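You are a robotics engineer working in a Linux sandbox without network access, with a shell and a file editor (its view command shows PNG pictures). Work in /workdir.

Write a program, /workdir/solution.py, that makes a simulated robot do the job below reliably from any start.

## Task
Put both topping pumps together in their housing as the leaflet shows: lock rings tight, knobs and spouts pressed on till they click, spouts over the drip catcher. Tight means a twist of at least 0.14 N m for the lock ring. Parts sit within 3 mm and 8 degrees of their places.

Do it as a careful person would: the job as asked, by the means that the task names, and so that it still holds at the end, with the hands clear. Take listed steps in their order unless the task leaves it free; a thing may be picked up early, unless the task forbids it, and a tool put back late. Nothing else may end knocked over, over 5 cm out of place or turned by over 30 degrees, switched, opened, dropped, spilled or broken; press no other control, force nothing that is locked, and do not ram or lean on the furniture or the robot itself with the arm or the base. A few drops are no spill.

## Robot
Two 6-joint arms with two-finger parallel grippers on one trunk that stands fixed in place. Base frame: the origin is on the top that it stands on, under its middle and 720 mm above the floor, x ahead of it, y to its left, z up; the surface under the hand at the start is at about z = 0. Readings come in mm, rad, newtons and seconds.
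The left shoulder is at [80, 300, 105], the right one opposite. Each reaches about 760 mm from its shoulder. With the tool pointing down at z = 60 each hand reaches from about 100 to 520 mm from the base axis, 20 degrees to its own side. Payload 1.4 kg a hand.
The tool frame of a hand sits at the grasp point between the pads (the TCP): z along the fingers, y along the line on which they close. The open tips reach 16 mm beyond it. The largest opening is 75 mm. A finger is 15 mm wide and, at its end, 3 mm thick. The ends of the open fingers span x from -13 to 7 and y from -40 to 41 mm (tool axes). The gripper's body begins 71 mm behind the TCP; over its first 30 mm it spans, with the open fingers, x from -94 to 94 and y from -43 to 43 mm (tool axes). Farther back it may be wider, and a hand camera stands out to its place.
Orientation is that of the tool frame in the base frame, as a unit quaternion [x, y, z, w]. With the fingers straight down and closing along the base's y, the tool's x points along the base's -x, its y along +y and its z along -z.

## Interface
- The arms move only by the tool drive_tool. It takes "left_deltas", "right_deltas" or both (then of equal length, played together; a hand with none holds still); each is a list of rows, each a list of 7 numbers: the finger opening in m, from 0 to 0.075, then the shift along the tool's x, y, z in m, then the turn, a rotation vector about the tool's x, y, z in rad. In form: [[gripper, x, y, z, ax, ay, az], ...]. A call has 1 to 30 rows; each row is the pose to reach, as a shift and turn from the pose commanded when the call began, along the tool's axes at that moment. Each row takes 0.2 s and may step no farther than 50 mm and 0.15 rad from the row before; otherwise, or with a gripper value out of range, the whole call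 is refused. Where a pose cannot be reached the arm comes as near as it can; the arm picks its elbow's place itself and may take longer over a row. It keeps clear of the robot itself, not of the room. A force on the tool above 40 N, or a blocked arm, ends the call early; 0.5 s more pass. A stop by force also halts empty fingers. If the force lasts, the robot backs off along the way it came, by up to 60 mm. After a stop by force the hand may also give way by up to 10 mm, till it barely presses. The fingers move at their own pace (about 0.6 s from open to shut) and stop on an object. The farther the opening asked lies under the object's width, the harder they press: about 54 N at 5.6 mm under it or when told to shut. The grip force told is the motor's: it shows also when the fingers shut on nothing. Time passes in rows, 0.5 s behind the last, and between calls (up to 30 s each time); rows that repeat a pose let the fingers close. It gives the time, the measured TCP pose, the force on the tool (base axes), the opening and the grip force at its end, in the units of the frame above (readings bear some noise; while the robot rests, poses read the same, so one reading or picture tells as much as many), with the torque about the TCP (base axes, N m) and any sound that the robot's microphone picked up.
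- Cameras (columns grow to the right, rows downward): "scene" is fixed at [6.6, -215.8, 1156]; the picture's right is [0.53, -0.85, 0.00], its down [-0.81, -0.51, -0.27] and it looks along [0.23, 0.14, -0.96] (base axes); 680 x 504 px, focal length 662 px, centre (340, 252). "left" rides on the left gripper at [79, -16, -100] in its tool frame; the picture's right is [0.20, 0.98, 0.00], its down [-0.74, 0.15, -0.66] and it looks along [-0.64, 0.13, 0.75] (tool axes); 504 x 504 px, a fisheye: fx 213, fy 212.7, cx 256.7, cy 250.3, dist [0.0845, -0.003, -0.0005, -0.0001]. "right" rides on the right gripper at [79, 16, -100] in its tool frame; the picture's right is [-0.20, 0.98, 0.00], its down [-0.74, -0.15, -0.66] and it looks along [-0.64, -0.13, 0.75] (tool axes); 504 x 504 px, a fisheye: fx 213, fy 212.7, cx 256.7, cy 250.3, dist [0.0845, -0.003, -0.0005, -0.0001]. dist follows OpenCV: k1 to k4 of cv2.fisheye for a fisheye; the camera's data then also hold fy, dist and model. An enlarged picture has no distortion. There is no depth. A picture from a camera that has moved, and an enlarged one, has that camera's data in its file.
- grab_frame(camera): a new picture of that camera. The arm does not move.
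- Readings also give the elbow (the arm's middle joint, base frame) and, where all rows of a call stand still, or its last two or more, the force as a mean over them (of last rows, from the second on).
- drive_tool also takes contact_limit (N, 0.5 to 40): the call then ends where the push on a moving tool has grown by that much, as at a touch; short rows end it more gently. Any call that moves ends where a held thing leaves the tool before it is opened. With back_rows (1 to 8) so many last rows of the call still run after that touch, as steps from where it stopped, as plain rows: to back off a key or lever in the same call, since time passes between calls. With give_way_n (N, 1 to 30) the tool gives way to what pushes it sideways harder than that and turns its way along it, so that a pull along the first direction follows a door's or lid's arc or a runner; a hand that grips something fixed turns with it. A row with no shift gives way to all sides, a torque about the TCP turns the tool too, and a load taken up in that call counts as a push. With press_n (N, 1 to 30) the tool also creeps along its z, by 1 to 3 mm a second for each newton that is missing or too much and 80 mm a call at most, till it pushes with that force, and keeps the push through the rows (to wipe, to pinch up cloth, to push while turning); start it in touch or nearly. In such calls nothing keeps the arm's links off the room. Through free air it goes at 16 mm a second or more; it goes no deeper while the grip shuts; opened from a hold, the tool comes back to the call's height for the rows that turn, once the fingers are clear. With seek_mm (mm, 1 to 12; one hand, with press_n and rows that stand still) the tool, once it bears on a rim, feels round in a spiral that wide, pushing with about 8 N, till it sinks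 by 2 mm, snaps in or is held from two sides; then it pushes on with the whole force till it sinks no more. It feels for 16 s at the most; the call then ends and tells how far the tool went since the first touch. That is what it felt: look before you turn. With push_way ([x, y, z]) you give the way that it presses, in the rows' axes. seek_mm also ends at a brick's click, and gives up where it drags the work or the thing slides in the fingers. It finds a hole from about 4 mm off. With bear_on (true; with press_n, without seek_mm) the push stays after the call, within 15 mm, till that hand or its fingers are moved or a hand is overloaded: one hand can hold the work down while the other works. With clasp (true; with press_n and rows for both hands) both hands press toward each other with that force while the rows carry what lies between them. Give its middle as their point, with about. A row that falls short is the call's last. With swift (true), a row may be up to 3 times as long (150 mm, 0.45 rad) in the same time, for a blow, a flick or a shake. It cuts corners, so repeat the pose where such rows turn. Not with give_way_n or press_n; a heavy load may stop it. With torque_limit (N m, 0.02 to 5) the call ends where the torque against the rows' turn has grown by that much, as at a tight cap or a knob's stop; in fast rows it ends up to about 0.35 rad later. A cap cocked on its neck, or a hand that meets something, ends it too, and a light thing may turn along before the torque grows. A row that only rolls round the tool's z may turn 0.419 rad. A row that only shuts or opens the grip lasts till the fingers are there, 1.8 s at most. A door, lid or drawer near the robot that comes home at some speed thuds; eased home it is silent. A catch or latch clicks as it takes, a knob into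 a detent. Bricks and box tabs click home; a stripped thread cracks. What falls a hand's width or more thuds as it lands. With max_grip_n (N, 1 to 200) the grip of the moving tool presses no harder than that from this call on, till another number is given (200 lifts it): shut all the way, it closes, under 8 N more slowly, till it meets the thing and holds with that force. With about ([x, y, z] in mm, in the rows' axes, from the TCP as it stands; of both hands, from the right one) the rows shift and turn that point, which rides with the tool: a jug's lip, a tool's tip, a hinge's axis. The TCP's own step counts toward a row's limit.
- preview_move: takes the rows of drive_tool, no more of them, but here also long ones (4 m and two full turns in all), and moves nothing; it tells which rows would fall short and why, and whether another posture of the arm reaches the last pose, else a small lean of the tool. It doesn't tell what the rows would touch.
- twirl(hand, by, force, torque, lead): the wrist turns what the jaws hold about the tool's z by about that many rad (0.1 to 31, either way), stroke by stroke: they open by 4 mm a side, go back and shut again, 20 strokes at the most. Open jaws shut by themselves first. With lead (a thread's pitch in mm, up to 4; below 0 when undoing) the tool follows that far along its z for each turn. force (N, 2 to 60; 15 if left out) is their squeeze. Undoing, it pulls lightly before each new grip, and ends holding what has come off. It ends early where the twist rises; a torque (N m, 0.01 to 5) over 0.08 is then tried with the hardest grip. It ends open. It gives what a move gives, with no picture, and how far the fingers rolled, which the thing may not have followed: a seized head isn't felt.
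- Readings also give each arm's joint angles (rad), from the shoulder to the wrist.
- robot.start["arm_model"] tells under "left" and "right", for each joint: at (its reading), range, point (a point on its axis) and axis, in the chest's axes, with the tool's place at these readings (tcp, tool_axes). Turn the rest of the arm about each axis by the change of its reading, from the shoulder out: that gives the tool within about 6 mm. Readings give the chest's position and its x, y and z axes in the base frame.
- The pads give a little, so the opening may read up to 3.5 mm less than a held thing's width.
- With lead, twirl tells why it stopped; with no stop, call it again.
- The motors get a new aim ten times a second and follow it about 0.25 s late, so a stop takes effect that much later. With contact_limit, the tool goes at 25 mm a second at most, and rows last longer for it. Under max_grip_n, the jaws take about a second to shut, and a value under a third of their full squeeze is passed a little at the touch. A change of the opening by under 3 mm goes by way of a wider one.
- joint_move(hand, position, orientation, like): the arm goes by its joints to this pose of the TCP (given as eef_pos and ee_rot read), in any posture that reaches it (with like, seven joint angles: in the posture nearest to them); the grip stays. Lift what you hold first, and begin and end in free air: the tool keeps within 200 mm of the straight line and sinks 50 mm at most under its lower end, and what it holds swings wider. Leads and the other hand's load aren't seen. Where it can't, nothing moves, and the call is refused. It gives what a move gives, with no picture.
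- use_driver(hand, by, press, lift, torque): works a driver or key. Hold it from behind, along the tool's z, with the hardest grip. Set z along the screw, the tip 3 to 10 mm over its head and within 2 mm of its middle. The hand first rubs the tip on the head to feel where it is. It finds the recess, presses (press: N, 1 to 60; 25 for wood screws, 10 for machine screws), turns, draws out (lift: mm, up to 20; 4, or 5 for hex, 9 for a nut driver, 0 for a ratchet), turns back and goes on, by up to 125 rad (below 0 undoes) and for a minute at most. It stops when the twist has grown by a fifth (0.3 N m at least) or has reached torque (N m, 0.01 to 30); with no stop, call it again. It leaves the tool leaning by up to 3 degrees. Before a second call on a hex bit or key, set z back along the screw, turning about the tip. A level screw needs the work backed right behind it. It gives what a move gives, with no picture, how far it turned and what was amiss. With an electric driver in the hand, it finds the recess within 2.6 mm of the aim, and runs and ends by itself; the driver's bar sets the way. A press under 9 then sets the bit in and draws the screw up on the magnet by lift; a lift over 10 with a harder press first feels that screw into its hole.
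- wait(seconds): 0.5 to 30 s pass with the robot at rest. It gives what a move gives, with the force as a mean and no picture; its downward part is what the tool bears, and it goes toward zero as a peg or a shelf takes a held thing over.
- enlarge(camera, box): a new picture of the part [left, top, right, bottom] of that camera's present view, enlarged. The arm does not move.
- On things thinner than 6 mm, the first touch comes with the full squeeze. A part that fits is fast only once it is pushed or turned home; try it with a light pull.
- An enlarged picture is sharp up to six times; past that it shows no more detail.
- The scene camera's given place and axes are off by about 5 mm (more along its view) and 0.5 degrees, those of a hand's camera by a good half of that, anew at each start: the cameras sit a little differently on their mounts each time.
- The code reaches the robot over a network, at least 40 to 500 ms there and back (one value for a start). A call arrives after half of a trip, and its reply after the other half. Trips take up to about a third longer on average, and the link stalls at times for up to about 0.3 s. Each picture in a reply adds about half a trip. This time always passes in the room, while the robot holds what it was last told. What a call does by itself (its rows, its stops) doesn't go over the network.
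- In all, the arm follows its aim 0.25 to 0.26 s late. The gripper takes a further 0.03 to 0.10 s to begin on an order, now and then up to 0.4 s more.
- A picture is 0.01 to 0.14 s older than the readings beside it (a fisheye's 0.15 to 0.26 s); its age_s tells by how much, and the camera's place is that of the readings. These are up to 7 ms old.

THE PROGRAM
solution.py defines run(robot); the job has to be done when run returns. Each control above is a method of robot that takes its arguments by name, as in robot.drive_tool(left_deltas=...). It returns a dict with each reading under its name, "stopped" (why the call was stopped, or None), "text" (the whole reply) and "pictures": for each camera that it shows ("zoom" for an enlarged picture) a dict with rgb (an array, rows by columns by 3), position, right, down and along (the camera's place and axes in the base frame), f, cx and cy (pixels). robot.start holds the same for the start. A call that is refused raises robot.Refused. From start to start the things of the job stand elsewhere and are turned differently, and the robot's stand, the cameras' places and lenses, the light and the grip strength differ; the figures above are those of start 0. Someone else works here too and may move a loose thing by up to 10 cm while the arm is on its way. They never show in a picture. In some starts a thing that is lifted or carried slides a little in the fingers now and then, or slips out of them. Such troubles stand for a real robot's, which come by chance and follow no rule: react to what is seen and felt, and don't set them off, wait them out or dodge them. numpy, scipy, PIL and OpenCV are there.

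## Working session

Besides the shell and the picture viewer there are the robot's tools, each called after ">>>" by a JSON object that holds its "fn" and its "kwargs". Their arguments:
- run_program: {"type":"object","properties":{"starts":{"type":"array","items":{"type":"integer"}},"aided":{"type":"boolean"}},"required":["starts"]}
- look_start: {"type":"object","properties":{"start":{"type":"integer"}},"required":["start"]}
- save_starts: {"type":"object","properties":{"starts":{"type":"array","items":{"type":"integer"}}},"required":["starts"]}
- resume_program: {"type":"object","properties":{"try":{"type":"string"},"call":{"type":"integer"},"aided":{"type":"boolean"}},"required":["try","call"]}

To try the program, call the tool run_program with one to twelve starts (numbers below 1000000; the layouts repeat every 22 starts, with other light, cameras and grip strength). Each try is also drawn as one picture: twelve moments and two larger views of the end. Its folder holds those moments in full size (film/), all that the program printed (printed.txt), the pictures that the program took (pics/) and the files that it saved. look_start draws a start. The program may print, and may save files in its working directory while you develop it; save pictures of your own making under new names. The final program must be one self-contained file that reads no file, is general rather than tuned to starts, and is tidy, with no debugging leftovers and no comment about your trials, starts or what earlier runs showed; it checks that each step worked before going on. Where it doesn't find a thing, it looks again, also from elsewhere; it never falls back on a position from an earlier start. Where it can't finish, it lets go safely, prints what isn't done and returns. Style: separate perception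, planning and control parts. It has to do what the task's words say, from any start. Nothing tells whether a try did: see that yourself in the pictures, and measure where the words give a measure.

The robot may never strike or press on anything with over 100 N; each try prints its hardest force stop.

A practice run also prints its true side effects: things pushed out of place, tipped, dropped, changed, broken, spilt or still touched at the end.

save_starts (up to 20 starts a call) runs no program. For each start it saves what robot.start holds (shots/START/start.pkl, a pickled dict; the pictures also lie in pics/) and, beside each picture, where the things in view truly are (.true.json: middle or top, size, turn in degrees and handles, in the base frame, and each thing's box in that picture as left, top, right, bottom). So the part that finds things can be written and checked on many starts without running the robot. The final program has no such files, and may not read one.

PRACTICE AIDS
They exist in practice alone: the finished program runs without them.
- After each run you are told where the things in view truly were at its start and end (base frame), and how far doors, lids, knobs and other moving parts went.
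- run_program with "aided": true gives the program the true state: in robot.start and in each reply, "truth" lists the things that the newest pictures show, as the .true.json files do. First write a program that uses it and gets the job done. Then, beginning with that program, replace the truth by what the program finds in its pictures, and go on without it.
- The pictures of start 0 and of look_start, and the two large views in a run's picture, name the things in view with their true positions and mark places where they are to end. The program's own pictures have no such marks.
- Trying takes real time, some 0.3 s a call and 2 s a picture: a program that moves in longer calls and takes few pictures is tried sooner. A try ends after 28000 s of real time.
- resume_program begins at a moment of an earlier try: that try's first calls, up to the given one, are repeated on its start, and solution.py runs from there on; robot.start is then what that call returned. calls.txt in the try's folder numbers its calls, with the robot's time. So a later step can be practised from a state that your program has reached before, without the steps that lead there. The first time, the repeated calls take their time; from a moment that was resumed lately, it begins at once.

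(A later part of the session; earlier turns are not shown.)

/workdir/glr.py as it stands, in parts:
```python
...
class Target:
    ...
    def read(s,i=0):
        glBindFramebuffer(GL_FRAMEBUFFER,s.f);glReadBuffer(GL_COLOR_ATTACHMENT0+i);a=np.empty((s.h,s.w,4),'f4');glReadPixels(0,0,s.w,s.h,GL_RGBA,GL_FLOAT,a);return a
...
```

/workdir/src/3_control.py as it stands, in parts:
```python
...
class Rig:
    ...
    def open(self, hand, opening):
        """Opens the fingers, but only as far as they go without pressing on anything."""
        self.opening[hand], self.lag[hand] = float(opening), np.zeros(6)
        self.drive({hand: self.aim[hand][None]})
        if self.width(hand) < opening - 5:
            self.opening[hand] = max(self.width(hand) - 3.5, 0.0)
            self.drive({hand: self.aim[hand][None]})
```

```bash
cd /workdir && sed -n 450,710p src/1_perception.py
```

```text
        points, seen, levers = points[i[near]], seen[j[near]], levers[near]
        if len(points) < 3:
            return
        weigh, error = ray_errors(points, seen, 1e3)
        rows = weigh @ levers
        normal, pull = 3e5 * np.swapaxes(rows, 1, 2) @ rows, 3e5 * np.einsum("nij,ni->nj", rows, error)
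        picks = self.random.choice(len(points), (400, 3), p=seen["trust"] / seen["trust"].sum())
        steps = np.linalg.solve(normal[picks].sum(1) + inv(doubt), pull[picks].sum(1)[..., None])[..., 0]
        steps[0] = 0
        poses = nudged(view.pose, steps)
        votes = agreement(carry(view.pose @ inv(poses), points), seen, 2.5) @ seen["trust"]
        view.pose = poses[np.argmax(votes - 0.1 * ((steps @ inv(doubt)) * steps).sum(1))]
        self.match(view, 3)
        view.own = np.linalg.lstsq(slopes[:, -6:], step_between(poses[0], view.pose))[0]

    def match(self, view, slack=1.5):
        owners, numbers, marks, points = self.landmarks(view)
        i, j, _ = best_pairs(points, marks, placed(view.seen, view.pose), slack)
        view.matches = {thing: (numbers[i][owners[i] == thing], j[owners[i] == thing])
                        for thing in dict.fromkeys(owners[i])}

    def adjust(self, rounds=3):
        """Bundle adjustment of the things, the calibration and each view, matching the marks anew each round."""
        for slack in np.linspace(1, 0, rounds):
            system = self.memory.extended(self.views)
            for name, camera in self.cameras.items():
                system.add([name], np.eye(len(camera.values)), -camera.values)
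            for thing in self.things:
                system.add([thing], np.diag([0.01] * 3 + [1] * 3), np.zeros(6))
                if thing.shape.symmetry == 0:
                    system.add([thing], np.r_[0, 0, 0, 1e3 * thing.pose[:3, Z]][None], np.zeros(1))
                if not thing.hand:
                    system.add([thing], *self.prior(thing)(thing.pose))
            for view in self.views:
                self.add_equations(system, view, slack)
            doubt = inv(system.normal)
            step = doubt @ system.pull
            self.memory.pull -= self.memory.normal @ step[:len(self.memory.pull)]
            for name, camera in self.cameras.items():
                columns = system.columns([name])
                camera.values, self.doubt[name] = camera.values + step[columns], doubt[np.ix_(columns, columns)]
            for thing in self.things:
                thing.pose = nudged(thing.pose, step[system.columns([thing])])
            for view in self.views:
                view.own = view.own + step[system.columns([view])]
                self.locate(view)
                self.match(view, 1.5 + slack)

    def add_equations(self, system, view, slack):
        """A view's equations in its camera's values, its own, and the steps of the things that it shows."""
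        system.add([view], np.eye(6), -view.own)
        if view.opening is not None:
            system.add([view.camera], *self.cameras[view.camera].fingertip_equations(view))
        if not view.matches:
            return
        slopes = self.locate(view)
        points = [carry(thing.pose, thing.shape.marks[i]) for thing, (i, _) in view.matches.items()]
        seen = placed(view.seen[np.concatenate([j for _, j in view.matches.values()])], view.pose)
        weigh, error = ray_errors(np.vstack(points), seen, slack)
        by_thing = block_diag(*[lever(p - thing.pose[:3, 3]).reshape(-1, 6) for p, thing in zip(points, view.matches)])
        rows = np.concatenate([-lever(np.vstack(points) - view.pose[:3, 3]) @ slopes,
                               by_thing.reshape(len(seen), 3, -1)], -1)
        system.add([view.camera, view, *view.matches], (weigh @ rows).reshape(3 * len(seen), -1), -error.ravel())

    def propose(self, kind, sightings):
        """The best place for a loose thing of this kind among these sightings, and its support."""
        shape, best, to_beat = SHAPES[kind], (None, 0.0), 0.0
        clear = sightings[np.isin(sightings["mark"], shape.mark_ids) & (sightings["trust"] > 0.2)]
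        for pose in rough_poses(kind, clear)[:4]:
            pose, support = fit_pose(shape, pose, sightings, self.resting(shape))
            if kind == "plunger" and support[0] < 0.15 * support[1] - 0.2:
                pose, support[0] = self.trace_rod(carry(pose, shape.marks)[1], clear[clear["mark"] == shape.mark_ids[1]])
            varied = (support > 0.25).sum() >= min(len(support), 5 if len(support) > 8 else 3 - shape.flat)
            varied &= kind != "housing" or support[-4:].sum() > 0.7   # the tray and the labels tell its front
            merit = np.sqrt(1 + 3 * support).sum()
            if kind in LOOKALIKE and fit_pose(SHAPES[LOOKALIKE[kind]], pose, sightings, self.resting(shape))[1][0] > support[0]:
                continue
            if varied and support.sum() > enough_support(shape) and merit > to_beat and not self.occupied(shape, pose):
                best, to_beat = (pose, support.sum()), 1.02 * merit
        return best

    def trace_rod(self, piston, sightings):
        """The pose of a lying plunger whose tip is hidden, from the rod's stripes in the pictures; and how clear they are."""
        poses = round_about(piston, 180) @ levelling(SHAPES["plunger"].rests[1]) @ shift(*-SHAPES["plunger"].marks[1])
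        grids, stripes = carry(poses, np.mgrid[0:1, -7:8:2, 24:61:6].reshape(3, -1).T), [np.ones(len(poses))]
        for view in self.views:
            if view.number in sightings["view"][agreement(piston, sightings, 3) > 0.3]:
                pixels = pixels_of(view.picture, carry(inv(view.pose), grids)).astype("f4")
                shades = cv2.remap(view.picture["rgb"], pixels, None, cv2.INTER_LINEAR).mean(2).reshape(len(poses), 8, -1)
                contrast = abs(np.median(np.diff(shades, axis=1), axis=2)).sum(1) + 30
                stripes.append(contrast / np.median(contrast))
        clearness = np.log(stripes).mean(0)
        return poses[clearness.argmax()], clearness.max() - 0.5

    def hints(self, kind):
        """Up to three places where stray marks of a kind of thing gather."""
        seen = sightings_in(self.views)
        seen = seen[np.isin(seen["mark"], SHAPES[kind].mark_ids) & (seen["ray"][:, Z] < -0.2)]
        spots, found = np.array([at_height(sighting, 25.0)[0] for sighting in seen]).reshape(-1, 3), []
        votes = agreement(spots[:, None], seen, 30) @ seen["trust"] * on_table(spots)
        while len(found) < 3 and votes.max(initial=0) > 0.6:
            found.append(spots[votes.argmax()])
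            votes *= norm(spots - found[-1], axis=1) > 110
        return found

    def occupied(self, shape, pose):
        """Whether a thing with this pose would lie within one of another kind."""
        middle = carry(pose, shape.middle[None])
        return any(solid_distance(carry(inv(other.pose), middle), other.shape.solids)[0] < (other.shape.radius < 80)
                   for other in self.things if other.shape is not shape and not (shape.flat or other.shape.flat))

    def discover(self, views, kinds=SHAPES):
        """Adds the things that are still missing, as far as these views show them."""
        for kind in kinds:
            while kind in self.missing():
                pose, _ = self.propose(kind, sightings_in(views))
                if pose is None:
                    break
                self.admit(Thing(kind, pose, views[0].number))
                for view in views:
                    self.match(view, 3)

    def revise(self, views):
        """Follows the things that these views show somewhere else than before. Gives them."""
        moved = []
        for thing in self.things:
            if thing.fitted or thing.hand or not any(view.covers(thing.middle) for view in views):
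                continue
            seen = sightings_in(views, thing)
            seen = seen[norm(np.cross(thing.middle - seen["origin"], seen["ray"]), axis=1) < 140 + 2 * thing.shape.radius]
            to_beat = 1.5 * support_for(thing, views) + 0.3
            if seen["trust"] @ np.isin(seen["mark"], thing.shape.mark_ids) < to_beat:
                continue
            pose, support = self.propose(thing.kind, seen)
            if support > to_beat and norm(carry(pose, thing.shape.middle[None]) - thing.middle) < 140 + thing.shape.radius:
                motion = pose @ inv(thing.pose)
                for part in self.things:
                    if part.fitted and thing.kind == "housing":
                        self.loosen(part, motion @ part.pose, SEATED, views[0].number)
                self.loosen(thing, pose, since=views[0].number)
                moved.append(thing)
                for view in views:
                    self.match(view, 3)
        return moved

    def follow(self, part, views, guesses):
        """Fits a part that isn't on the table. Gives each mark's support.

        Each guess is a pose and a prior; the first is the expected one."""
        seen = sightings_in(views, part)
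        part.pose, best = fit_pose(part.shape, guesses[0][0], seen, guesses[0][1], (4, 4, 3, 2, 1.5, 1.5))
        to_beat = 1.3 * best.sum() + 0.8
        for pose, prior in guesses:
            pose, support = fit_pose(part.shape, pose, seen, prior, FAR_SLACKS)
            if support.sum() > to_beat:
                part.pose, best, to_beat = pose, support, 1.1 * support.sum()
        for view in views:
            i, j, _ = best_pairs(carry(part.pose, part.shape.marks), part.shape.mark_ids, placed(view.seen, view.pose), 3)
            if part.hand:
                view.seen = np.delete(view.seen, j)
            self.match(view)
        return best

    def astray(self, part, seat, play, views, evidence):
        """The pose of a part that these views show off its seat with so much evidence, or None."""
        shape, seen = part.shape, sightings_in(views, part)
        seen = seen[norm(np.cross(part.middle - seen["origin"], seen["ray"]), axis=1) < 250]
        seated = fit_pose(shape, seat, seen, near_to(seat, np.array(SEATED) / 10), (0.6 * play,))[1].sum()
        near, near_support = fit_pose(shape, seat, seen, near_to(seat, ADRIFT), FAR_SLACKS)
        for pose, support in sorted([(near, near_support.sum() + 0.3), self.propose(part.kind, seen)], key=lambda p: -p[1]):
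            if support > 1.6 * seated + evidence:
                return pose
        return None


LOOKALIKE = {"brown knob": "red knob", "red knob": "brown knob"}
FAR_SLACKS = (20, 20, 14, 10, 8, 5, 3, 2, 1.5, 1.5)
# How far a part in the housing may be from where it is expected: three shifts and three turns.
SEATED = (1.5, 1.5, 1.0, 0.01, 0.01, 0.02)
SCREWED = (1.5, 1.5, 3.0, 0.01, 0.01, 0.02)
SWIVELLING = (1.5, 1.5, 1.0, 0.01, 0.01, 0.5)
ADRIFT = (5.0, 5.0, 5.0, 0.1, 0.1, 0.1)


def sightings_in(views, of=None):
    return np.concatenate([view.sightings(of) for view in views] + [np.zeros(0, SIGHTING)])


def support_for(thing, views):
    """About how many of its marks these views show where they should be."""
    support = 0.0
    for view in views:
        seen = view.sightings(thing)
        _, j, agree = best_pairs(carry(thing.pose, thing.shape.marks), thing.shape.mark_ids, seen, 1.5)
        support += agree @ seen["trust"][j]
    return support


def at_height(sighting, heights):
    return sighting["origin"] + np.outer((heights - sighting["origin"][Z]) / sighting["ray"][Z], sighting["ray"])


def enough_support(shape):
    return min(0.65 * len(shape.marks), 2.2)


def on_table(points):
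    return (points[..., X] > -150) & (points[..., X] < 700) & (abs(points[..., Y]) < 900)


def rough_poses(kind, sightings):
    """Poses of a thing for which many of these sightings vote, the best first."""
    shape, (turns, odds) = SHAPES[kind], trial_turns(kind)
    marks = carry(turns, shape.marks)
    heights = marks[..., Z] - carry(turns, shape.hull)[..., Z].min(1, keepdims=True)
    seeds, trials = sightings[sightings["ray"][:, Z] < -0.1], []
    rank = 3 * seeds["trust"] - seeds["ray"][:, Z]
    for _ in range(min(len(seeds), 9)):
        seed = seeds[rank.argmax()]
        rank[rank.argmax()] = -np.inf
        rank -= 0.5 * (seeds["mark"] == seed["mark"])
        ray = at_height(seed, np.arange(0, 270, 3.0))
        others = sightings[(sightings["mark"] == seed["mark"]) & (sightings["view"] != seed["view"])]
        crossing = ray[(agreement(ray[:, None], others, 3) @ others["trust"]).argmax(), Z]
        near = sightings[norm(np.cross(ray[::20, None] - sightings["origin"], sightings["ray"]), axis=2).min(0)
                         < 2 * shape.radius + 30]
        i, j = np.nonzero(shape.mark_ids[:, None] == near["mark"])
        groups = np.flatnonzero(np.diff(i, prepend=-1) | np.diff(near["view"][j], prepend=-1))
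        for k in np.flatnonzero(shape.mark_ids == seed["mark"]):
            for height in (heights[:, k] + 3, np.maximum(heights[:, k], crossing)):
                origins = at_height(seed, height) - marks[:, k]
                agree = agreement(marks[:, i] + origins[:, None], near[j], 4 + shape.radius / 12)
                votes = np.maximum.reduceat(agree * near["trust"][j], groups, axis=1).sum(1) * odds * on_table(origins)
                trials.append((votes.max(), shift(*origins[votes.argmax()]) @ turns[votes.argmax()]))
    poses = []
    for votes, pose in sorted(trials, key=lambda trial: -trial[0]):
        points = carry(pose, shape.marks)
        new = all(norm(points[:, None] - carry(other, shape.marks), axis=2).min(1).max() > 6 for other in poses)
        if new and votes > 0.4 * enough_support(shape):
            poses.append(pose)
    return poses


@cache
def trial_turns(kind):
    """Orientations to try for a thing, and how much each is to be expected."""
    shape = SHAPES[kind]
    ups = list(shape.rests)
    if len(shape.marks) == 1:
        return np.eye(4)[None], np.ones(1)
    if not shape.flat:
        ups += [(turn(Z, side) @ turn(Y, tilt))[:3, Z] for tilt in (0.1, 0.45, 0.9, 1.35, 1.8, 2.25)
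                for side in np.arange(1 if shape.symmetry == 0 else 10) * PI / 5]
    turns = turn(Z, np.arange(24) * PI / 12) @ np.array([levelling(up) for up in ups])[:, None]
    odds = [0.65 if i >= len(shape.rests) else 1 if up[Z] == ups[0][Z] else 0.8 for i, up in enumerate(ups)]
    return turns.reshape(-1, 4, 4), np.repeat(odds, 24)
```

```bash
cd /workdir && cp sol.py solution.py && cp sol.py final_a.py && python3 -c "import ast;ast.parse(open('solution.py').read())" && ls -d runs/*start3[5-7][0-9] 2>/dev/null
```

```text
runs/037_start350
```

>>> {"fn": "run_program", "kwargs": {"starts": [352,353,354,356,359,361,362,365,370,371,373,364]}}

```text
start 352: the program ran to its end; ended at 1098 s after 737 calls; force stops 0; side effects: none; picture: runs/038_start352/film.png
truly, at the start (base frame, mm): pump housing middle [303.0, -25.0, 41.0], turned -90.0 degrees; drip catcher middle [252.0, -493.0, 10.0], turned 175.0 degrees; pump jar middle [433.0, 378.0, 55.0], turned -41.0 degrees; pump body middle [371.0, 237.0, 65.0], turned 81.0 degrees; valve ball middle [266.0, 233.0, 16.0], turned 166.0 degrees; return spring middle [464.0, 7.0, 35.0], turned 168.0 degrees; plunger middle [280.0, 187.0, 50.0], turned -2.0 degrees; pump jar middle [418.0, -366.0, 58.0], turned 95.0 degrees; pump body middle [387.0, -208.0, 65.0], turned 36.0 degrees; valve ball middle [512.0, -180.0, 8.0], turned 3.0 degrees; return spring middle [92.0, 26.0, 35.0], turned 139.0 degrees; plunger middle [282.0, -207.0, 50.0], turned 14.0 degrees; lock ring middle [70.0, 130.0, 9.0], turned -173.0 degrees; pump knob middle [453.0, 70.0, 13.0], turned -1.0 degrees; spout middle [184.0, 233.0, 9.0], turned 167.0 degrees; lock ring middle [181.0, -359.0, 14.0],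 turned 76.0 degrees
truly, at the end (base frame, mm): pump housing middle [302.0, -26.0, 41.0], turned -89.0 degrees; drip catcher middle [235.0, -27.0, 19.0], turned -89.0 degrees; pump jar middle [335.0, 26.0, 62.0], turned -90.0 degrees; pump body middle [335.0, -79.0, 83.0], turned -89.0 degrees; plunger middle [351.0, 27.0, 146.0], turned 12.0 degrees; pump jar middle [335.0, -79.0, 62.0], turned 91.0 degrees; pump body middle [335.0, 27.0, 83.0], turned -90.0 degrees; plunger middle [351.0, -79.0, 146.0], turned 134.0 degrees; lock ring middle [351.0, 27.0, 137.0], turned -157.0 degrees; pump knob middle [351.0, 27.0, 191.0], turned 46.0 degrees; spout middle [267.0, -80.0, 145.0], turned -89.0 degrees; lock ring middle [351.0, -78.0, 137.0], turned -19.0 degrees; pump knob middle [351.0, -79.0, 191.0], turned -157.0 degrees; spout middle [266.0, 27.0, 145.0], turned -90.0 degrees
jar: the jar slid in the fingers
body: the body slid in the fingers
spout: it didn't click
Both pumps are put together.

start 353: the program ran to its end; ended at 1188 s after 729 calls; force stops 0; side effects: none; picture: runs/038_start353/film.png
truly, at the start (base frame, mm): pump housing middle [303.0, -125.0, 41.0], turned -90.0 degrees; drip catcher middle [468.0, -621.0, 10.0], turned -173.0 degrees; pump jar middle [470.0, 224.0, 58.0], turned -178.0 degrees; pump body middle [462.0, 37.0, 65.0], turned -178.0 degrees; return spring middle [88.0, -77.0, 35.0], turned 133.0 degrees; plunger middle [242.0, 108.0, 50.0], turned -53.0 degrees; pump jar middle [441.0, -455.0, 58.0], turned 70.0 degrees; pump body middle [406.0, -319.0, 64.0], turned -90.0 degrees; valve ball middle [132.0, -314.0, 8.0], turned 138.0 degrees; return spring middle [355.0, -540.0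, 35.0], turned 62.0 degrees; plunger middle [70.0, -414.0, 42.0], turned -163.0 degrees; lock ring middle [140.0, 92.0, 9.0], turned 141.0 degrees; pump knob middle [317.0, 206.0, 22.0], turned 86.0 degrees; spout middle [302.0, 314.0, 8.0], turned 49.0 degrees; lock ring middle [179.0, -555.0, 9.0], turned -129.0 degrees; pump knob middle [42.0, -168.0, 13.0], turned -136.0 degrees
truly, at the end (base frame, mm): pump housing middle [303.0, -125.0, 41.0], turned -90.0 degrees; drip catcher middle [235.0, -126.0, 19.0], turned -90.0 degrees; pump jar middle [336.0, -73.0, 62.0], turned 89.0 degrees; pump body middle [337.0, -73.0, 83.0], turned -92.0 degrees; plunger middle [353.0, -73.0, 146.0], turned -86.0 degrees; pump jar middle [337.0, -177.0, 62.0], turned 89.0 degrees; pump body middle [337.0, -177.0, 83.0], turned -91.0 degrees; plunger middle [353.0, -177.0, 146.0], turned 1.0 degrees; lock ring middle [353.0, -177.0, 137.0], turned 65.0 degrees; pump knob middle [353.0, -73.0, 191.0], turned 56.0 degrees; spout middle [268.0, -175.0, 145.0], turned -92.0 degrees; lock ring middle [353.0, -74.0, 137.0], turned -41.0 degrees; pump knob middle [353.0, -177.0, 191.0], turned 73.0 degrees; spout middle [268.0, -71.0, 145.0], turned -92.0 degrees
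spring: stopped in row 5 (right hand): the held thing left the tool; the commanded pose is now the measured one
catcher: the catcher slid in the fingers
Both pumps are put together.

start 354: the program ran to its end; ended at 1118 s after 753 calls; force stops 0; side effects: none; picture: runs/038_start354/film.png
truly, at the start (base frame, mm): pump housing middle [303.0, 175.0, 41.0], turned -90.0 degrees; drip catcher middle [385.0, -253.0, 10.0], turned -179.0 degrees; pump jar middle [380.0, 571.0, 55.0], turned -3.0 degrees; pump body middle [413.0, 372.0, 65.0], turned -90.0 degrees; valve ball middle [105.0, 484.0, 8.0], turned 148.0 degrees; return spring middle [503.0, 573.0, 35.0], turned 109.0 degrees; plunger middle [134.0, 363.0, 42.0], turned -7.0 degrees; pump jar middle [406.0, -132.0, 58.0], turned 0.0 degrees; pump body middle [413.0, -22.0, 65.0], turned -90.0 degrees; valve ball middle [245.0, -173.0, 16.0], turned -172.0 degrees; return spring middle [471.0, 79.0, 11.0], turned 176.0 degrees; plunger middle [147.0, 306.0, 42.0], turned 43.0 degrees; lock ring middle [294.0, 321.0, 17.0], turned 65.0 degrees; pump knob middle [116.0, 588.0, 13.0], turned 111.0 degrees; spout middle [311.0, 545.0, 8.0], turned -116.0 degrees; lock ring middle [451.0, 155.0, 9.0], turned 141.0 degrees
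truly, at the end (base frame, mm): pump housing middle [303.0, 175.0, 41.0], turned -90.0 degrees; drip catcher middle [235.0, 176.0, 19.0], turned 90.0 degrees; pump jar middle [335.0, 228.0, 62.0], turned -90.0 degrees; pump body middle [334.0, 228.0, 83.0], turned -90.0 degrees; plunger middle [350.0, 228.0, 146.0], turned 127.0 degrees; pump jar middle [336.0, 123.0, 62.0], turned -90.0 degrees; pump body middle [336.0, 124.0, 83.0], turned -90.0 degrees; plunger middle [352.0, 124.0, 146.0], turned -165.0 degrees; lock ring middle [352.0, 123.0, 137.0], turned 135.0 degrees; pump knob middle [350.0, 228.0, 191.0], turned 95.0 degrees; spout middle [266.0, 228.0, 145.0], turned -90.0 degrees; lock ring middle [350.0, 228.0, 137.0], turned -175.0 degrees; pump knob middle [352.0, 124.0, 191.0], turned -106.0 degrees; spout middle [267.0, 124.0, 145.0], turned -91.0 degrees
spring: the spring slid in the fingers
Both pumps are put together.

start 356: the program ran to its end; ended at 1084 s after 696 calls; force stops 0; side effects: none; picture: runs/038_start356/film.png
truly, at the start (base frame, mm): pump housing middle [325.0, -212.0, 41.0], turned -94.0 degrees; drip catcher middle [364.0, -765.0, 10.0], turned -175.0 degrees; pump jar middle [384.0, 79.0, 58.0], turned -142.0 degrees; pump body middle [413.0, -28.0, 65.0], turned -90.0 degrees; return spring middle [350.0, 169.0, 35.0], turned 3.0 degrees; plunger middle [84.0, -48.0, 42.0], turned -152.0 degrees; pump jar middle [583.0, -566.0, 50.0], turned 160.0 degrees; pump body middle [413.0, -422.0, 65.0], turned -90.0 degrees; valve ball middle [66.0, -161.0, 8.0], turned -164.0 degrees; return spring middle [242.0, -398.0, 43.0], turned -52.0 degrees; plunger middle [374.0, -485.0, 50.0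], turned 14.0 degrees; lock ring middle [90.0, 54.0, 9.0], turned 173.0 degrees; pump knob middle [402.0, 176.0, 13.0], turned 170.0 degrees; spout middle [200.0, 76.0, 17.0], turned 0.0 degrees; lock ring middle [375.0, -665.0, 9.0], turned 114.0 degrees; pump knob middle [475.0, -342.0, 13.0], turned -96.0 degrees
truly, at the end (base frame, mm): pump housing middle [325.0, -212.0, 41.0], turned -94.0 degrees; drip catcher middle [258.0, -209.0, 19.0], turned -94.0 degrees; pump jar middle [355.0, -266.0, 62.0], turned -94.0 degrees; pump body middle [361.0, -162.0, 83.0], turned -95.0 degrees; plunger middle [377.0, -164.0, 146.0], turned 23.0 degrees; pump jar middle [361.0, -162.0, 62.0], turned 85.0 degrees; pump body middle [355.0, -265.0, 83.0], turned -94.0 degrees; plunger middle [371.0, -266.0, 146.0], turned 68.0 degrees; lock ring middle [377.0, -164.0, 137.0], turned -42.0 degrees; pump knob middle [377.0, -164.0, 191.0], turned 135.0 degrees; spout middle [286.0, -260.0, 145.0], turned -95.0 degrees; lock ring middle [371.0, -267.0, 137.0], turned -161.0 degrees; pump knob middle [371.0, -266.0, 191.0], turned -10.0 degrees; spout middle [292.0, -156.0, 145.0], turned -95.0 degrees; teal drying board middle [340.0, -470.0, 23.0], turned -91.0 degrees
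catcher: the fingers didn't get round the catcher
catcher: stopped in row 5 (left hand): the held thing left the tool; the commanded pose is now the measured one
Both pumps are put together.

start 359: the program ran to its end; ended at 993 s after 702 calls; force stops 0; side effects: none; picture: runs/038_start359/film.png
truly, at the start (base frame, mm): pump housing middle [287.0, 184.0, 41.0], turned 93.0 degrees; drip catcher middle [516.0, -274.0, 10.0], turned -153.0 degrees; pump jar middle [334.0, 592.0, 50.0], turned -113.0 degrees; pump body middle [270.0, 355.0, 65.0], turned -85.0 degrees; valve ball middle [524.0, 529.0, 8.0], turned -168.0 degrees; return spring middle [375.0, 491.0, 43.0], turned -67.0 degrees; plunger middle [99.0, 191.0, 42.0], turned -13.0 degrees; pump jar middle [518.0, -116.0, 55.0], turned -117.0 degrees; pump body middle [387.0, -27.0, 65.0], turned 13.0 degrees; valve ball middle [434.0, 243.0, 8.0], turned 175.0 degrees; return spring middle [247.0, 39.0, 43.0], turned 69.0 degrees; plunger middle [189.0, -229.0, 42.0], turned 85.0 degrees; lock ring middle [116.0, 470.0, 9.0], turned 123.0 degrees; pump knob middle [230.0, 580.0, 13.0], turned -100.0 degrees; spout middle [195.0, 603.0, 8.0], turned 132.0 degrees; lock ring middle [349.0, -150.0, 17.0], turned -34.0 degrees
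truly, at the end (base frame, mm): pump housing middle [287.0, 184.0, 41.0], turned 93.0 degrees; drip catcher middle [354.0, 186.0, 19.0], turned -87.0 degrees; pump jar middle [252.0, 234.0, 62.0], turned -87.0 degrees; pump body middle [255.0, 131.0, 83.0], turned 92.0 degrees; plunger middle [239.0, 131.0, 146.0], turned -54.0 degrees; pump jar middle [255.0, 131.0, 62.0], turned -88.0 degrees; pump body middle [253.0, 234.0, 83.0], turned 93.0 degrees; plunger middle [237.0, 234.0, 146.0], turned 151.0 degrees; lock ring middle [239.0, 131.0, 137.0], turned -20.0 degrees; pump knob middle [239.0, 131.0, 191.0], turned -31.0 degrees; spout middle [324.0, 134.0, 145.0], turned 93.0 degrees; lock ring middle [237.0, 234.0, 137.0], turned 0.0 degrees; pump knob middle [237.0, 234.0, 191.0], turned -11.0 degrees; spout middle [321.0, 238.0, 145.0], turned 93.0 degrees
spring: stopped in row 10 (left hand): the held thing left the tool; the commanded pose is now the measured one
Both pumps are put together.

start 361: the program ran to its end; ended at 1213 s after 691 calls; force stops 0; side effects: none; picture: runs/038_start361/film.png
truly, at the start (base frame, mm): pump housing middle [303.0, -225.0, 41.0], turned -90.0 degrees; drip catcher middle [278.0, -652.0, 10.0], turned -175.0 degrees; pump jar middle [413.0, 72.0, 58.0], turned -90.0 degrees; pump body middle [346.0, 190.0, 57.0], turned -81.0 degrees; return spring middle [243.0, 82.0, 43.0], turned 0.0 degrees; plunger middle [465.0, 204.0, 42.0], turned -16.0 degrees; pump jar middle [413.0, -522.0, 58.0], turned -90.0 degrees; pump body middle [373.0, -413.0, 65.0], turned 11.0 degrees; valve ball middle [158.0, -378.0, 8.0], turned 162.0 degrees; return spring middle [18.0, -465.0, 35.0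], turned 177.0 degrees; plunger middle [485.0, -619.0, 42.0], turned 166.0 degrees; lock ring middle [384.0, -12.0, 17.0], turned 71.0 degrees; pump knob middle [532.0, 108.0, 13.0], turned 9.0 degrees; spout middle [133.0, -75.0, 8.0], turned 168.0 degrees; lock ring middle [59.0, -125.0, 9.0], turned -128.0 degrees; pump knob middle [272.0, -414.0, 21.0], turned 0.0 degrees
truly, at the end (base frame, mm): pump housing middle [303.0, -225.0, 41.0], turned -90.0 degrees; drip catcher middle [236.0, -225.0, 19.0], turned 90.0 degrees; pump jar middle [335.0, -173.0, 62.0], turned -90.0 degrees; pump body middle [334.0, -174.0, 83.0], turned -90.0 degrees; plunger middle [351.0, -174.0, 146.0], turned -61.0 degrees; pump jar middle [336.0, -277.0, 62.0], turned -91.0 degrees; pump body middle [336.0, -277.0, 83.0], turned -91.0 degrees; plunger middle [351.0, -277.0, 146.0], turned -165.0 degrees; lock ring middle [352.0, -277.0, 137.0], turned 79.0 degrees; pump knob middle [351.0, -174.0, 191.0], turned -3.0 degrees; spout middle [267.0, -275.0, 145.0], turned -92.0 degrees; lock ring middle [350.0, -174.0, 137.0], turned -158.0 degrees; pump knob middle [351.0, -277.0, 191.0], turned 0.0 degrees; spout middle [266.0, -174.0, 145.0], turned -90.0 degrees; teal drying board middle [338.0, -470.0, 23.0], turned -90.0 degrees
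body: the body slid in the fingers
plunger: the fingers didn't get round the plunger
spout: the spout doesn't lie as planned
Both pumps are put together.

start 362: the program ran to its end; ended at 1339 s after 718 calls; force stops 0; side effects: none; picture: runs/038_start362/film.png
truly, at the start (base frame, mm): pump housing middle [322.0, 75.0, 41.0], turned -90.0 degrees; drip catcher middle [324.0, -409.0, 10.0], turned -29.0 degrees; pump jar middle [450.0, 396.0, 58.0], turned -144.0 degrees; pump body middle [421.0, 264.0, 65.0], turned -91.0 degrees; valve ball middle [307.0, 473.0, 8.0], turned 95.0 degrees; return spring middle [305.0, 267.0, 43.0], turned -110.0 degrees; plunger middle [224.0, 466.0, 42.0], turned -30.0 degrees; pump jar middle [522.0, -277.0, 55.0], turned 49.0 degrees; pump body middle [334.0, -129.0, 65.0], turned -155.0 degrees; valve ball middle [189.0, -80.0, 8.0], turned 101.0 degrees; return spring middle [87.0, -55.0, 35.0], turned -27.0 degrees; plunger middle [479.0, -59.0, 42.0], turned -4.0 degrees; lock ring middle [152.0, 426.0, 9.0], turned 153.0 degrees; pump knob middle [158.0, 284.0, 13.0], turned -153.0 degrees; spout middle [280.0, 379.0, 16.0], turned -33.0 degrees; lock ring middle [145.0, 98.0, 9.0], turned 60.0 degrees
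truly, at the end (base frame, mm): pump housing middle [322.0, 75.0, 41.0], turned -90.0 degrees; drip catcher middle [254.0, 75.0, 19.0], turned 90.0 degrees; pump jar middle [354.0, 127.0, 62.0], turned -89.0 degrees; pump body middle [354.0, 127.0, 83.0], turned -88.0 degrees; plunger middle [370.0, 127.0, 146.0], turned -73.0 degrees; pump jar middle [355.0, 24.0, 62.0], turned 91.0 degrees; pump body middle [355.0, 24.0, 83.0], turned -89.0 degrees; plunger middle [371.0, 24.0, 146.0], turned -109.0 degrees; lock ring middle [371.0, 24.0, 137.0], turned -132.0 degrees; pump knob middle [370.0, 127.0, 191.0], turned -152.0 degrees; spout middle [286.0, 22.0, 145.0], turned -89.0 degrees; lock ring middle [370.0, 127.0, 137.0], turned 62.0 degrees; pump knob middle [371.0, 24.0, 191.0], turned -89.0 degrees; spout middle [286.0, 125.0, 145.0], turned -88.0 degrees
spout: it didn't click
catcher: stopped in row 1 (right hand): the held thing left the tool; the commanded pose is now the measured one
Both pumps are put together.

start 365: the program ran to its end; ended at 1084 s after 743 calls; force stops 0; side effects: none; picture: runs/038_start365/film.png
truly, at the start (base frame, mm): pump housing middle [306.0, -66.0, 41.0], turned -96.0 degrees; drip catcher middle [140.0, -557.0, 10.0], turned 149.0 degrees; pump jar middle [446.0, 294.0, 55.0], turned 14.0 degrees; pump body middle [-17.0, 140.0, 57.0], turned 49.0 degrees; valve ball middle [47.0, -94.0, 8.0], turned -86.0 degrees; return spring middle [90.0, 46.0, 35.0], turned -72.0 degrees; plunger middle [283.0, 155.0, 50.0], turned -65.0 degrees; pump jar middle [401.0, -426.0, 58.0], turned 108.0 degrees; pump body middle [363.0, -272.0, 65.0], turned -90.0 degrees; valve ball middle [318.0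, -211.0, 16.0], turned 118.0 degrees; return spring middle [299.0, -389.0, 43.0], turned 0.0 degrees; plunger middle [132.0, -65.0, 42.0], turned 158.0 degrees; lock ring middle [343.0, 91.0, 17.0], turned -76.0 degrees; pump knob middle [255.0, 400.0, 13.0], turned 146.0 degrees; spout middle [251.0, 307.0, 12.0], turned 120.0 degrees; lock ring middle [245.0, -303.0, 17.0], turned 149.0 degrees
truly, at the end (base frame, mm): pump housing middle [306.0, -66.0, 41.0], turned -96.0 degrees; drip catcher middle [239.0, -60.0, 19.0], turned 84.0 degrees; pump jar middle [344.0, -17.0, 62.0], turned -96.0 degrees; pump body middle [344.0, -17.0, 83.0], turned -96.0 degrees; plunger middle [360.0, -19.0, 146.0], turned 35.0 degrees; pump jar middle [334.0, -121.0, 62.0], turned 84.0 degrees; pump body middle [335.0, -121.0, 83.0], turned -96.0 degrees; plunger middle [351.0, -123.0, 146.0], turned 126.0 degrees; lock ring middle [360.0, -19.0, 137.0], turned -7.0 degrees; pump knob middle [360.0, -19.0, 191.0], turned 22.0 degrees; spout middle [266.0, -113.0, 145.0], turned -97.0 degrees; lock ring middle [351.0, -123.0, 137.0], turned 128.0 degrees; pump knob middle [351.0, -123.0, 191.0], turned 141.0 degrees; spout middle [275.0, -9.0, 145.0], turned -96.0 degrees
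body: stopped in row 8 (right hand): the held thing left the tool; the commanded pose is now the measured one
spout: stopped in row 14 (right hand): the held thing left the tool; the commanded pose is now the measured one
spout: the spout doesn't lie as planned
spout: the spout doesn't lie as planned
Both pumps are put together.

start 370: the program ran to its end; ended at 1421 s after 824 calls; force stops 0; side effects: none; picture: runs/038_start370/film.png
truly, at the start (base frame, mm): pump housing middle [302.0, -232.0, 41.0], turned -90.0 degrees; drip catcher middle [386.0, -720.0, 10.0], turned 47.0 degrees; pump jar middle [465.0, 152.0, 56.0], turned -111.0 degrees; pump body middle [453.0, -10.0, 65.0], turned 16.0 degrees; valve ball middle [129.0, 75.0, 8.0], turned -145.0 degrees; return spring middle [456.0, -177.0, 35.0], turned 124.0 degrees; plunger middle [333.0, 114.0, 50.0], turned 8.0 degrees; pump jar middle [507.0, -527.0, 55.0], turned -146.0 degrees; pump body middle [69.0, -595.0, 26.0], turned -2.0 degrees; valve ball middle [393.0, -450.0, 16.0], turned 50.0 degrees; return spring middle [-8.0, -519.0, 11.0], turned 128.0 degrees; plunger middle [156.0, -386.0, 42.0], turned 70.0 degrees; lock ring middle [367.0, 25.0, 17.0], turned -175.0 degrees; pump knob middle [438.0, -123.0, 13.0], turned -159.0 degrees; spout middle [273.0, 66.0, 16.0], turned 53.0 degrees; lock ring middle [455.0, -234.0, 9.0], turned 85.0 degrees
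truly, at the end (base frame, mm): pump housing middle [302.0, -231.0, 41.0], turned -90.0 degrees; drip catcher middle [235.0, -239.0, 22.0], turned 91.0 degrees; pump jar middle [336.0, -180.0, 62.0], turned 91.0 degrees; pump body middle [336.0, -283.0, 83.0], turned -90.0 degrees; plunger middle [352.0, -179.0, 146.0], turned -143.0 degrees; pump jar middle [336.0, -283.0, 62.0], turned -90.0 degrees; pump body middle [336.0, -180.0, 83.0], turned -89.0 degrees; plunger middle [353.0, -283.0, 146.0], turned 160.0 degrees; lock ring middle [352.0, -179.0, 137.0], turned -108.0 degrees; pump knob middle [352.0, -179.0, 191.0], turned -8.0 degrees; spout middle [267.0, -181.0, 145.0], turned -88.0 degrees; lock ring middle [352.0, -283.0, 137.0], turned 145.0 degrees; pump knob middle [353.0, -283.0, 191.0], turned -170.0 degrees; spout middle [268.0, -284.0, 145.0], turned -89.0 degrees; teal drying board middle [338.0, -470.0, 23.0], turned -90.0 degrees
jar: the jar doesn't lie as planned
spring: the spring slid in the fingers
ring: the fingers missed it
Both pumps are put together.

start 371: the program ran to its end; ended at 1006 s after 685 calls; force stops 0; side effects: none; picture: runs/038_start371/film.png
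truly, at the start (base frame, mm): pump housing middle [388.0, -228.0, 41.0], turned 7.0 degrees; drip catcher middle [306.0, -726.0, 10.0], turned -153.0 degrees; pump jar middle [413.0, 72.0, 58.0], turned -90.0 degrees; pump body middle [384.0, 191.0, 57.0], turned 92.0 degrees; return spring middle [133.0, 149.0, 35.0], turned 20.0 degrees; pump jar middle [386.0, -577.0, 58.0], turned -144.0 degrees; pump body middle [413.0, -422.0, 65.0], turned -90.0 degrees; valve ball middle [85.0, -432.0, 8.0], turned 111.0 degrees; plunger middle [601.0, -553.0, 42.0], turned 94.0 degrees; lock ring middle [250.0, 197.0, 9.0], turned -124.0 degrees; pump knob middle [136.0, 29.0, 13.0], turned 2.0 degrees; spout middle [449.0, -36.0, 18.0], turned -110.0 degrees; lock ring middle [33.0, -461.0, 9.0], turned -147.0 degrees; pump knob middle [158.0, -545.0, 13.0], turned 97.0 degrees; spout middle [197.0, -310.0, 8.0], turned -84.0 degrees; teal drying board middle [338.0, -470.0, 23.0], turned -90.0 degrees
truly, at the end (base frame, mm): pump housing middle [388.0, -228.0, 41.0], turned 7.0 degrees; drip catcher middle [397.0, -294.0, 19.0], turned -173.0 degrees; pump jar middle [333.0, -201.0, 62.0], turned -174.0 degrees; pump body middle [435.0, -188.0, 83.0], turned 7.0 degrees; plunger middle [433.0, -172.0, 146.0], turned 169.0 degrees; pump jar middle [435.0, -188.0, 62.0], turned -173.0 degrees; pump body middle [332.0, -201.0, 83.0], turned 7.0 degrees; plunger middle [331.0, -185.0, 146.0], turned 146.0 degrees; lock ring middle [331.0, -185.0, 137.0], turned -163.0 degrees; pump knob middle [331.0, -185.0, 191.0], turned 106.0 degrees; spout middle [341.0, -269.0, 145.0], turned 7.0 degrees; lock ring middle [433.0, -172.0, 137.0], turned 31.0 degrees; pump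 knob middle [433.0, -172.0, 191.0], turned 148.0 degrees; spout middle [443.0, -257.0, 145.0], turned 6.0 degrees
plunger: the plunger slid in the fingers
ring: the arm fell short
spout: the spout wasn't seen where it had been
Both pumps are put together.

start 373: the program ran to its end; ended at 995 s after 700 calls; force stops 0; side effects: none; picture: runs/038_start373/film.png
truly, at the start (base frame, mm): pump housing middle [317.0, 169.0, 41.0], turned -89.0 degrees; drip catcher middle [375.0, -314.0, 10.0], turned -44.0 degrees; pump jar middle [377.0, 537.0, 58.0], turned -153.0 degrees; pump body middle [413.0, 372.0, 65.0], turned -90.0 degrees; valve ball middle [119.0, 88.0, 8.0], turned -62.0 degrees; return spring middle [451.0, 270.0, 11.0], turned -179.0 degrees; plunger middle [238.0, 567.0, 42.0], turned 174.0 degrees; pump jar middle [452.0, -149.0, 58.0], turned -25.0 degrees; pump body middle [418.0, -27.0, 65.0], turned -93.0 degrees; valve ball middle [62.0, 180.0, 8.0], turned 55.0 degrees; return spring middle [68.0, 110.0, 35.0], turned -124.0 degrees; plunger middle [344.0, -113.0, 50.0], turned 118.0 degrees; lock ring middle [129.0, 521.0, 9.0], turned 143.0 degrees; pump knob middle [277.0, 337.0, 21.0], turned -140.0 degrees; spout middle [239.0, 401.0, 16.0], turned -92.0 degrees; lock ring middle [260.0, -175.0, 17.0], turned -168.0 degrees
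truly, at the end (base frame, mm): pump housing middle [317.0, 169.0, 41.0], turned -89.0 degrees; drip catcher middle [249.0, 168.0, 19.0], turned 91.0 degrees; pump jar middle [349.0, 221.0, 62.0], turned 90.0 degrees; pump body middle [349.0, 222.0, 83.0], turned -90.0 degrees; plunger middle [365.0, 222.0, 146.0], turned 116.0 degrees; pump jar middle [351.0, 118.0, 62.0], turned 90.0 degrees; pump body middle [350.0, 118.0, 83.0], turned -90.0 degrees; plunger middle [366.0, 118.0, 146.0], turned -94.0 degrees; lock ring middle [365.0, 222.0, 137.0], turned 7.0 degrees; pump knob middle [365.0, 222.0, 191.0], turned 144.0 degrees; spout middle [280.0, 222.0, 145.0], turned -90.0 degrees; lock ring middle [366.0, 118.0, 137.0], turned 175.0 degrees; pump knob middle [366.0, 118.0, 191.0], turned 138.0 degrees; spout middle [281.0, 118.0, 145.0], turned -90.0 degrees
Both pumps are put together.

start 364: the program ran to its end; ended at 1286 s after 816 calls; force stops 0; side effects: none; picture: runs/038_start364/film.png
truly, at the start (base frame, mm): pump housing middle [179.0, -133.0, 41.0], turned -88.0 degrees; drip catcher middle [269.0, -582.0, 10.0], turned 168.0 degrees; pump jar middle [361.0, 239.0, 57.0], turned -1.0 degrees; pump body middle [383.0, 76.0, 65.0], turned 145.0 degrees; valve ball middle [556.0, 227.0, 8.0], turned -48.0 degrees; return spring middle [163.0, 150.0, 11.0], turned 90.0 degrees; pump jar middle [523.0, -484.0, 54.0], turned -172.0 degrees; pump body middle [394.0, -328.0, 65.0], turned 83.0 degrees; valve ball middle [408.0, -142.0, 8.0], turned 86.0 degrees; return spring middle [322.0, -149.0, 35.0], turned -175.0 degrees; plunger middle [441.0, -478.0, 50.0], turned -105.0 degrees; lock ring middle [120.0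, 112.0, 9.0], turned -120.0 degrees; pump knob middle [324.0, -40.0, 13.0], turned -145.0 degrees; spout middle [431.0, 247.0, 13.0], turned 118.0 degrees; lock ring middle [382.0, -435.0, 17.0], turned -65.0 degrees; pump knob middle [354.0, -214.0, 13.0], turned -36.0 degrees
truly, at the end (base frame, mm): pump housing middle [201.0, -135.0, 41.0], turned -89.0 degrees; drip catcher middle [133.0, -136.0, 19.0], turned 91.0 degrees; pump jar middle [234.0, -82.0, 62.0], turned -89.0 degrees; pump body middle [236.0, -186.0, 83.0], turned -90.0 degrees; plunger middle [252.0, -186.0, 146.0], turned 122.0 degrees; pump jar middle [235.0, -186.0, 62.0], turned -90.0 degrees; pump body middle [234.0, -82.0, 83.0], turned -89.0 degrees; plunger middle [250.0, -82.0, 146.0], turned -11.0 degrees; lock ring middle [252.0, -186.0, 137.0], turned 146.0 degrees; pump knob middle [250.0, -82.0, 191.0], turned 170.0 degrees; spout middle [167.0, -186.0, 145.0], turned -90.0 degrees; lock ring middle [250.0, -82.0, 137.0], turned -34.0 degrees; pump knob middle [252.0, -186.0, 191.0], turned -35.0 degrees; spout middle [165.0, -84.0, 145.0], turned -89.0 degrees
spring: the spring doesn't lie as planned
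catcher: the catcher slid in the fingers
Both pumps are put together.
```

```bash
cd /workdir; tail -62 runs/038_start370/calls.txt | cut -c1-110; ls runs/038_start370/pics | tail -5; ls runs/038_start370/pics | wc -l
```

```text
763 1306.1 s drive_tool
764 1308.2 s drive_tool
765 1315.8 s drive_tool
766 1317.2 s drive_tool
767 1317.6 s enlarge
768 1318.3 s enlarge
769 1318.9 s grab_frame
770 1320.8 s drive_tool
771 1321.1 s enlarge
772 1321.9 s enlarge
773 1322.5 s grab_frame
774 1325.2 s drive_tool
775 1327.0 s drive_tool
776 1328.3 s drive_tool
777 1329.5 s drive_tool
778 1331.6 s drive_tool
779 1331.9 s enlarge
780 1332.7 s enlarge
781 1333.3 s grab_frame
782 1341.6 s drive_tool
783 1342.7 s drive_tool
784 1345.7 s drive_tool
785 1346.0 s grab_frame
786 1348.5 s drive_tool
787 1348.8 s grab_frame
788 1350.7 s drive_tool
789 1351.0 s grab_frame
790 1353.1 s drive_tool
791 1355.0 s drive_tool
792 1365.0 s drive_tool
793 1367.6 s drive_tool
794 1368.0 s enlarge
795 1368.8 s grab_frame
796 1370.6 s drive_tool
797 1370.9 s enlarge
798 1371.7 s grab_frame
799 1375.4 s drive_tool
800 1381.6 s drive_tool
801 1383.0 s drive_tool
802 1383.4 s enlarge
803 1384.2 s grab_frame
804 1386.1 s drive_tool
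805 1386.4 s enlarge
806 1387.2 s grab_frame
807 1390.3 s drive_tool
808 1395.8 s drive_tool
809 1397.0 s drive_tool
810 1398.3 s drive_tool
811 1399.7 s drive_tool
812 1400.1 s enlarge
813 1400.8 s grab_frame
814 1404.9 s drive_tool
815 1405.2 s enlarge
816 1406.0 s enlarge
817 1406.7 s grab_frame
818 1409.0 s drive_tool
819 1409.3 s enlarge
820 1410.1 s enlarge
821 1410.7 s grab_frame
822 1417.9 s drive_tool
823 1419.3 s drive_tool
824 1420.8 s drive_tool
880_zoom.png
881_zoom.json
881_zoom.png
882_left.json
882_left.png
830
```

```bash
cd /workdir && ls runs/038_start370/pics/*.png | tail -11 | tr '\n' ' '; python3 - <<'EOF'
import glob,cv2,numpy as np
f=sorted(glob.glob('runs/038_start370/pics/*.png'))[-9:]
im=[cv2.resize(cv2.imread(x),(500,500)) for x in f]
cv2.imwrite('/tmp/m.png',np.vstack([np.hstack(im[i:i+3]) for i in (0,3,6)]))
EOF
```

```text
runs/038_start370/pics/864_left.png runs/038_start370/pics/866_zoom.png runs/038_start370/pics/867_left.png runs/038_start370/pics/873_zoom.png runs/038_start370/pics/874_left.png runs/038_start370/pics/876_zoom.png runs/038_start370/pics/877_zoom.png runs/038_start370/pics/878_left.png runs/038_start370/pics/880_zoom.png runs/038_start370/pics/881_zoom.png runs/038_start370/pics/882_left.png 
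```

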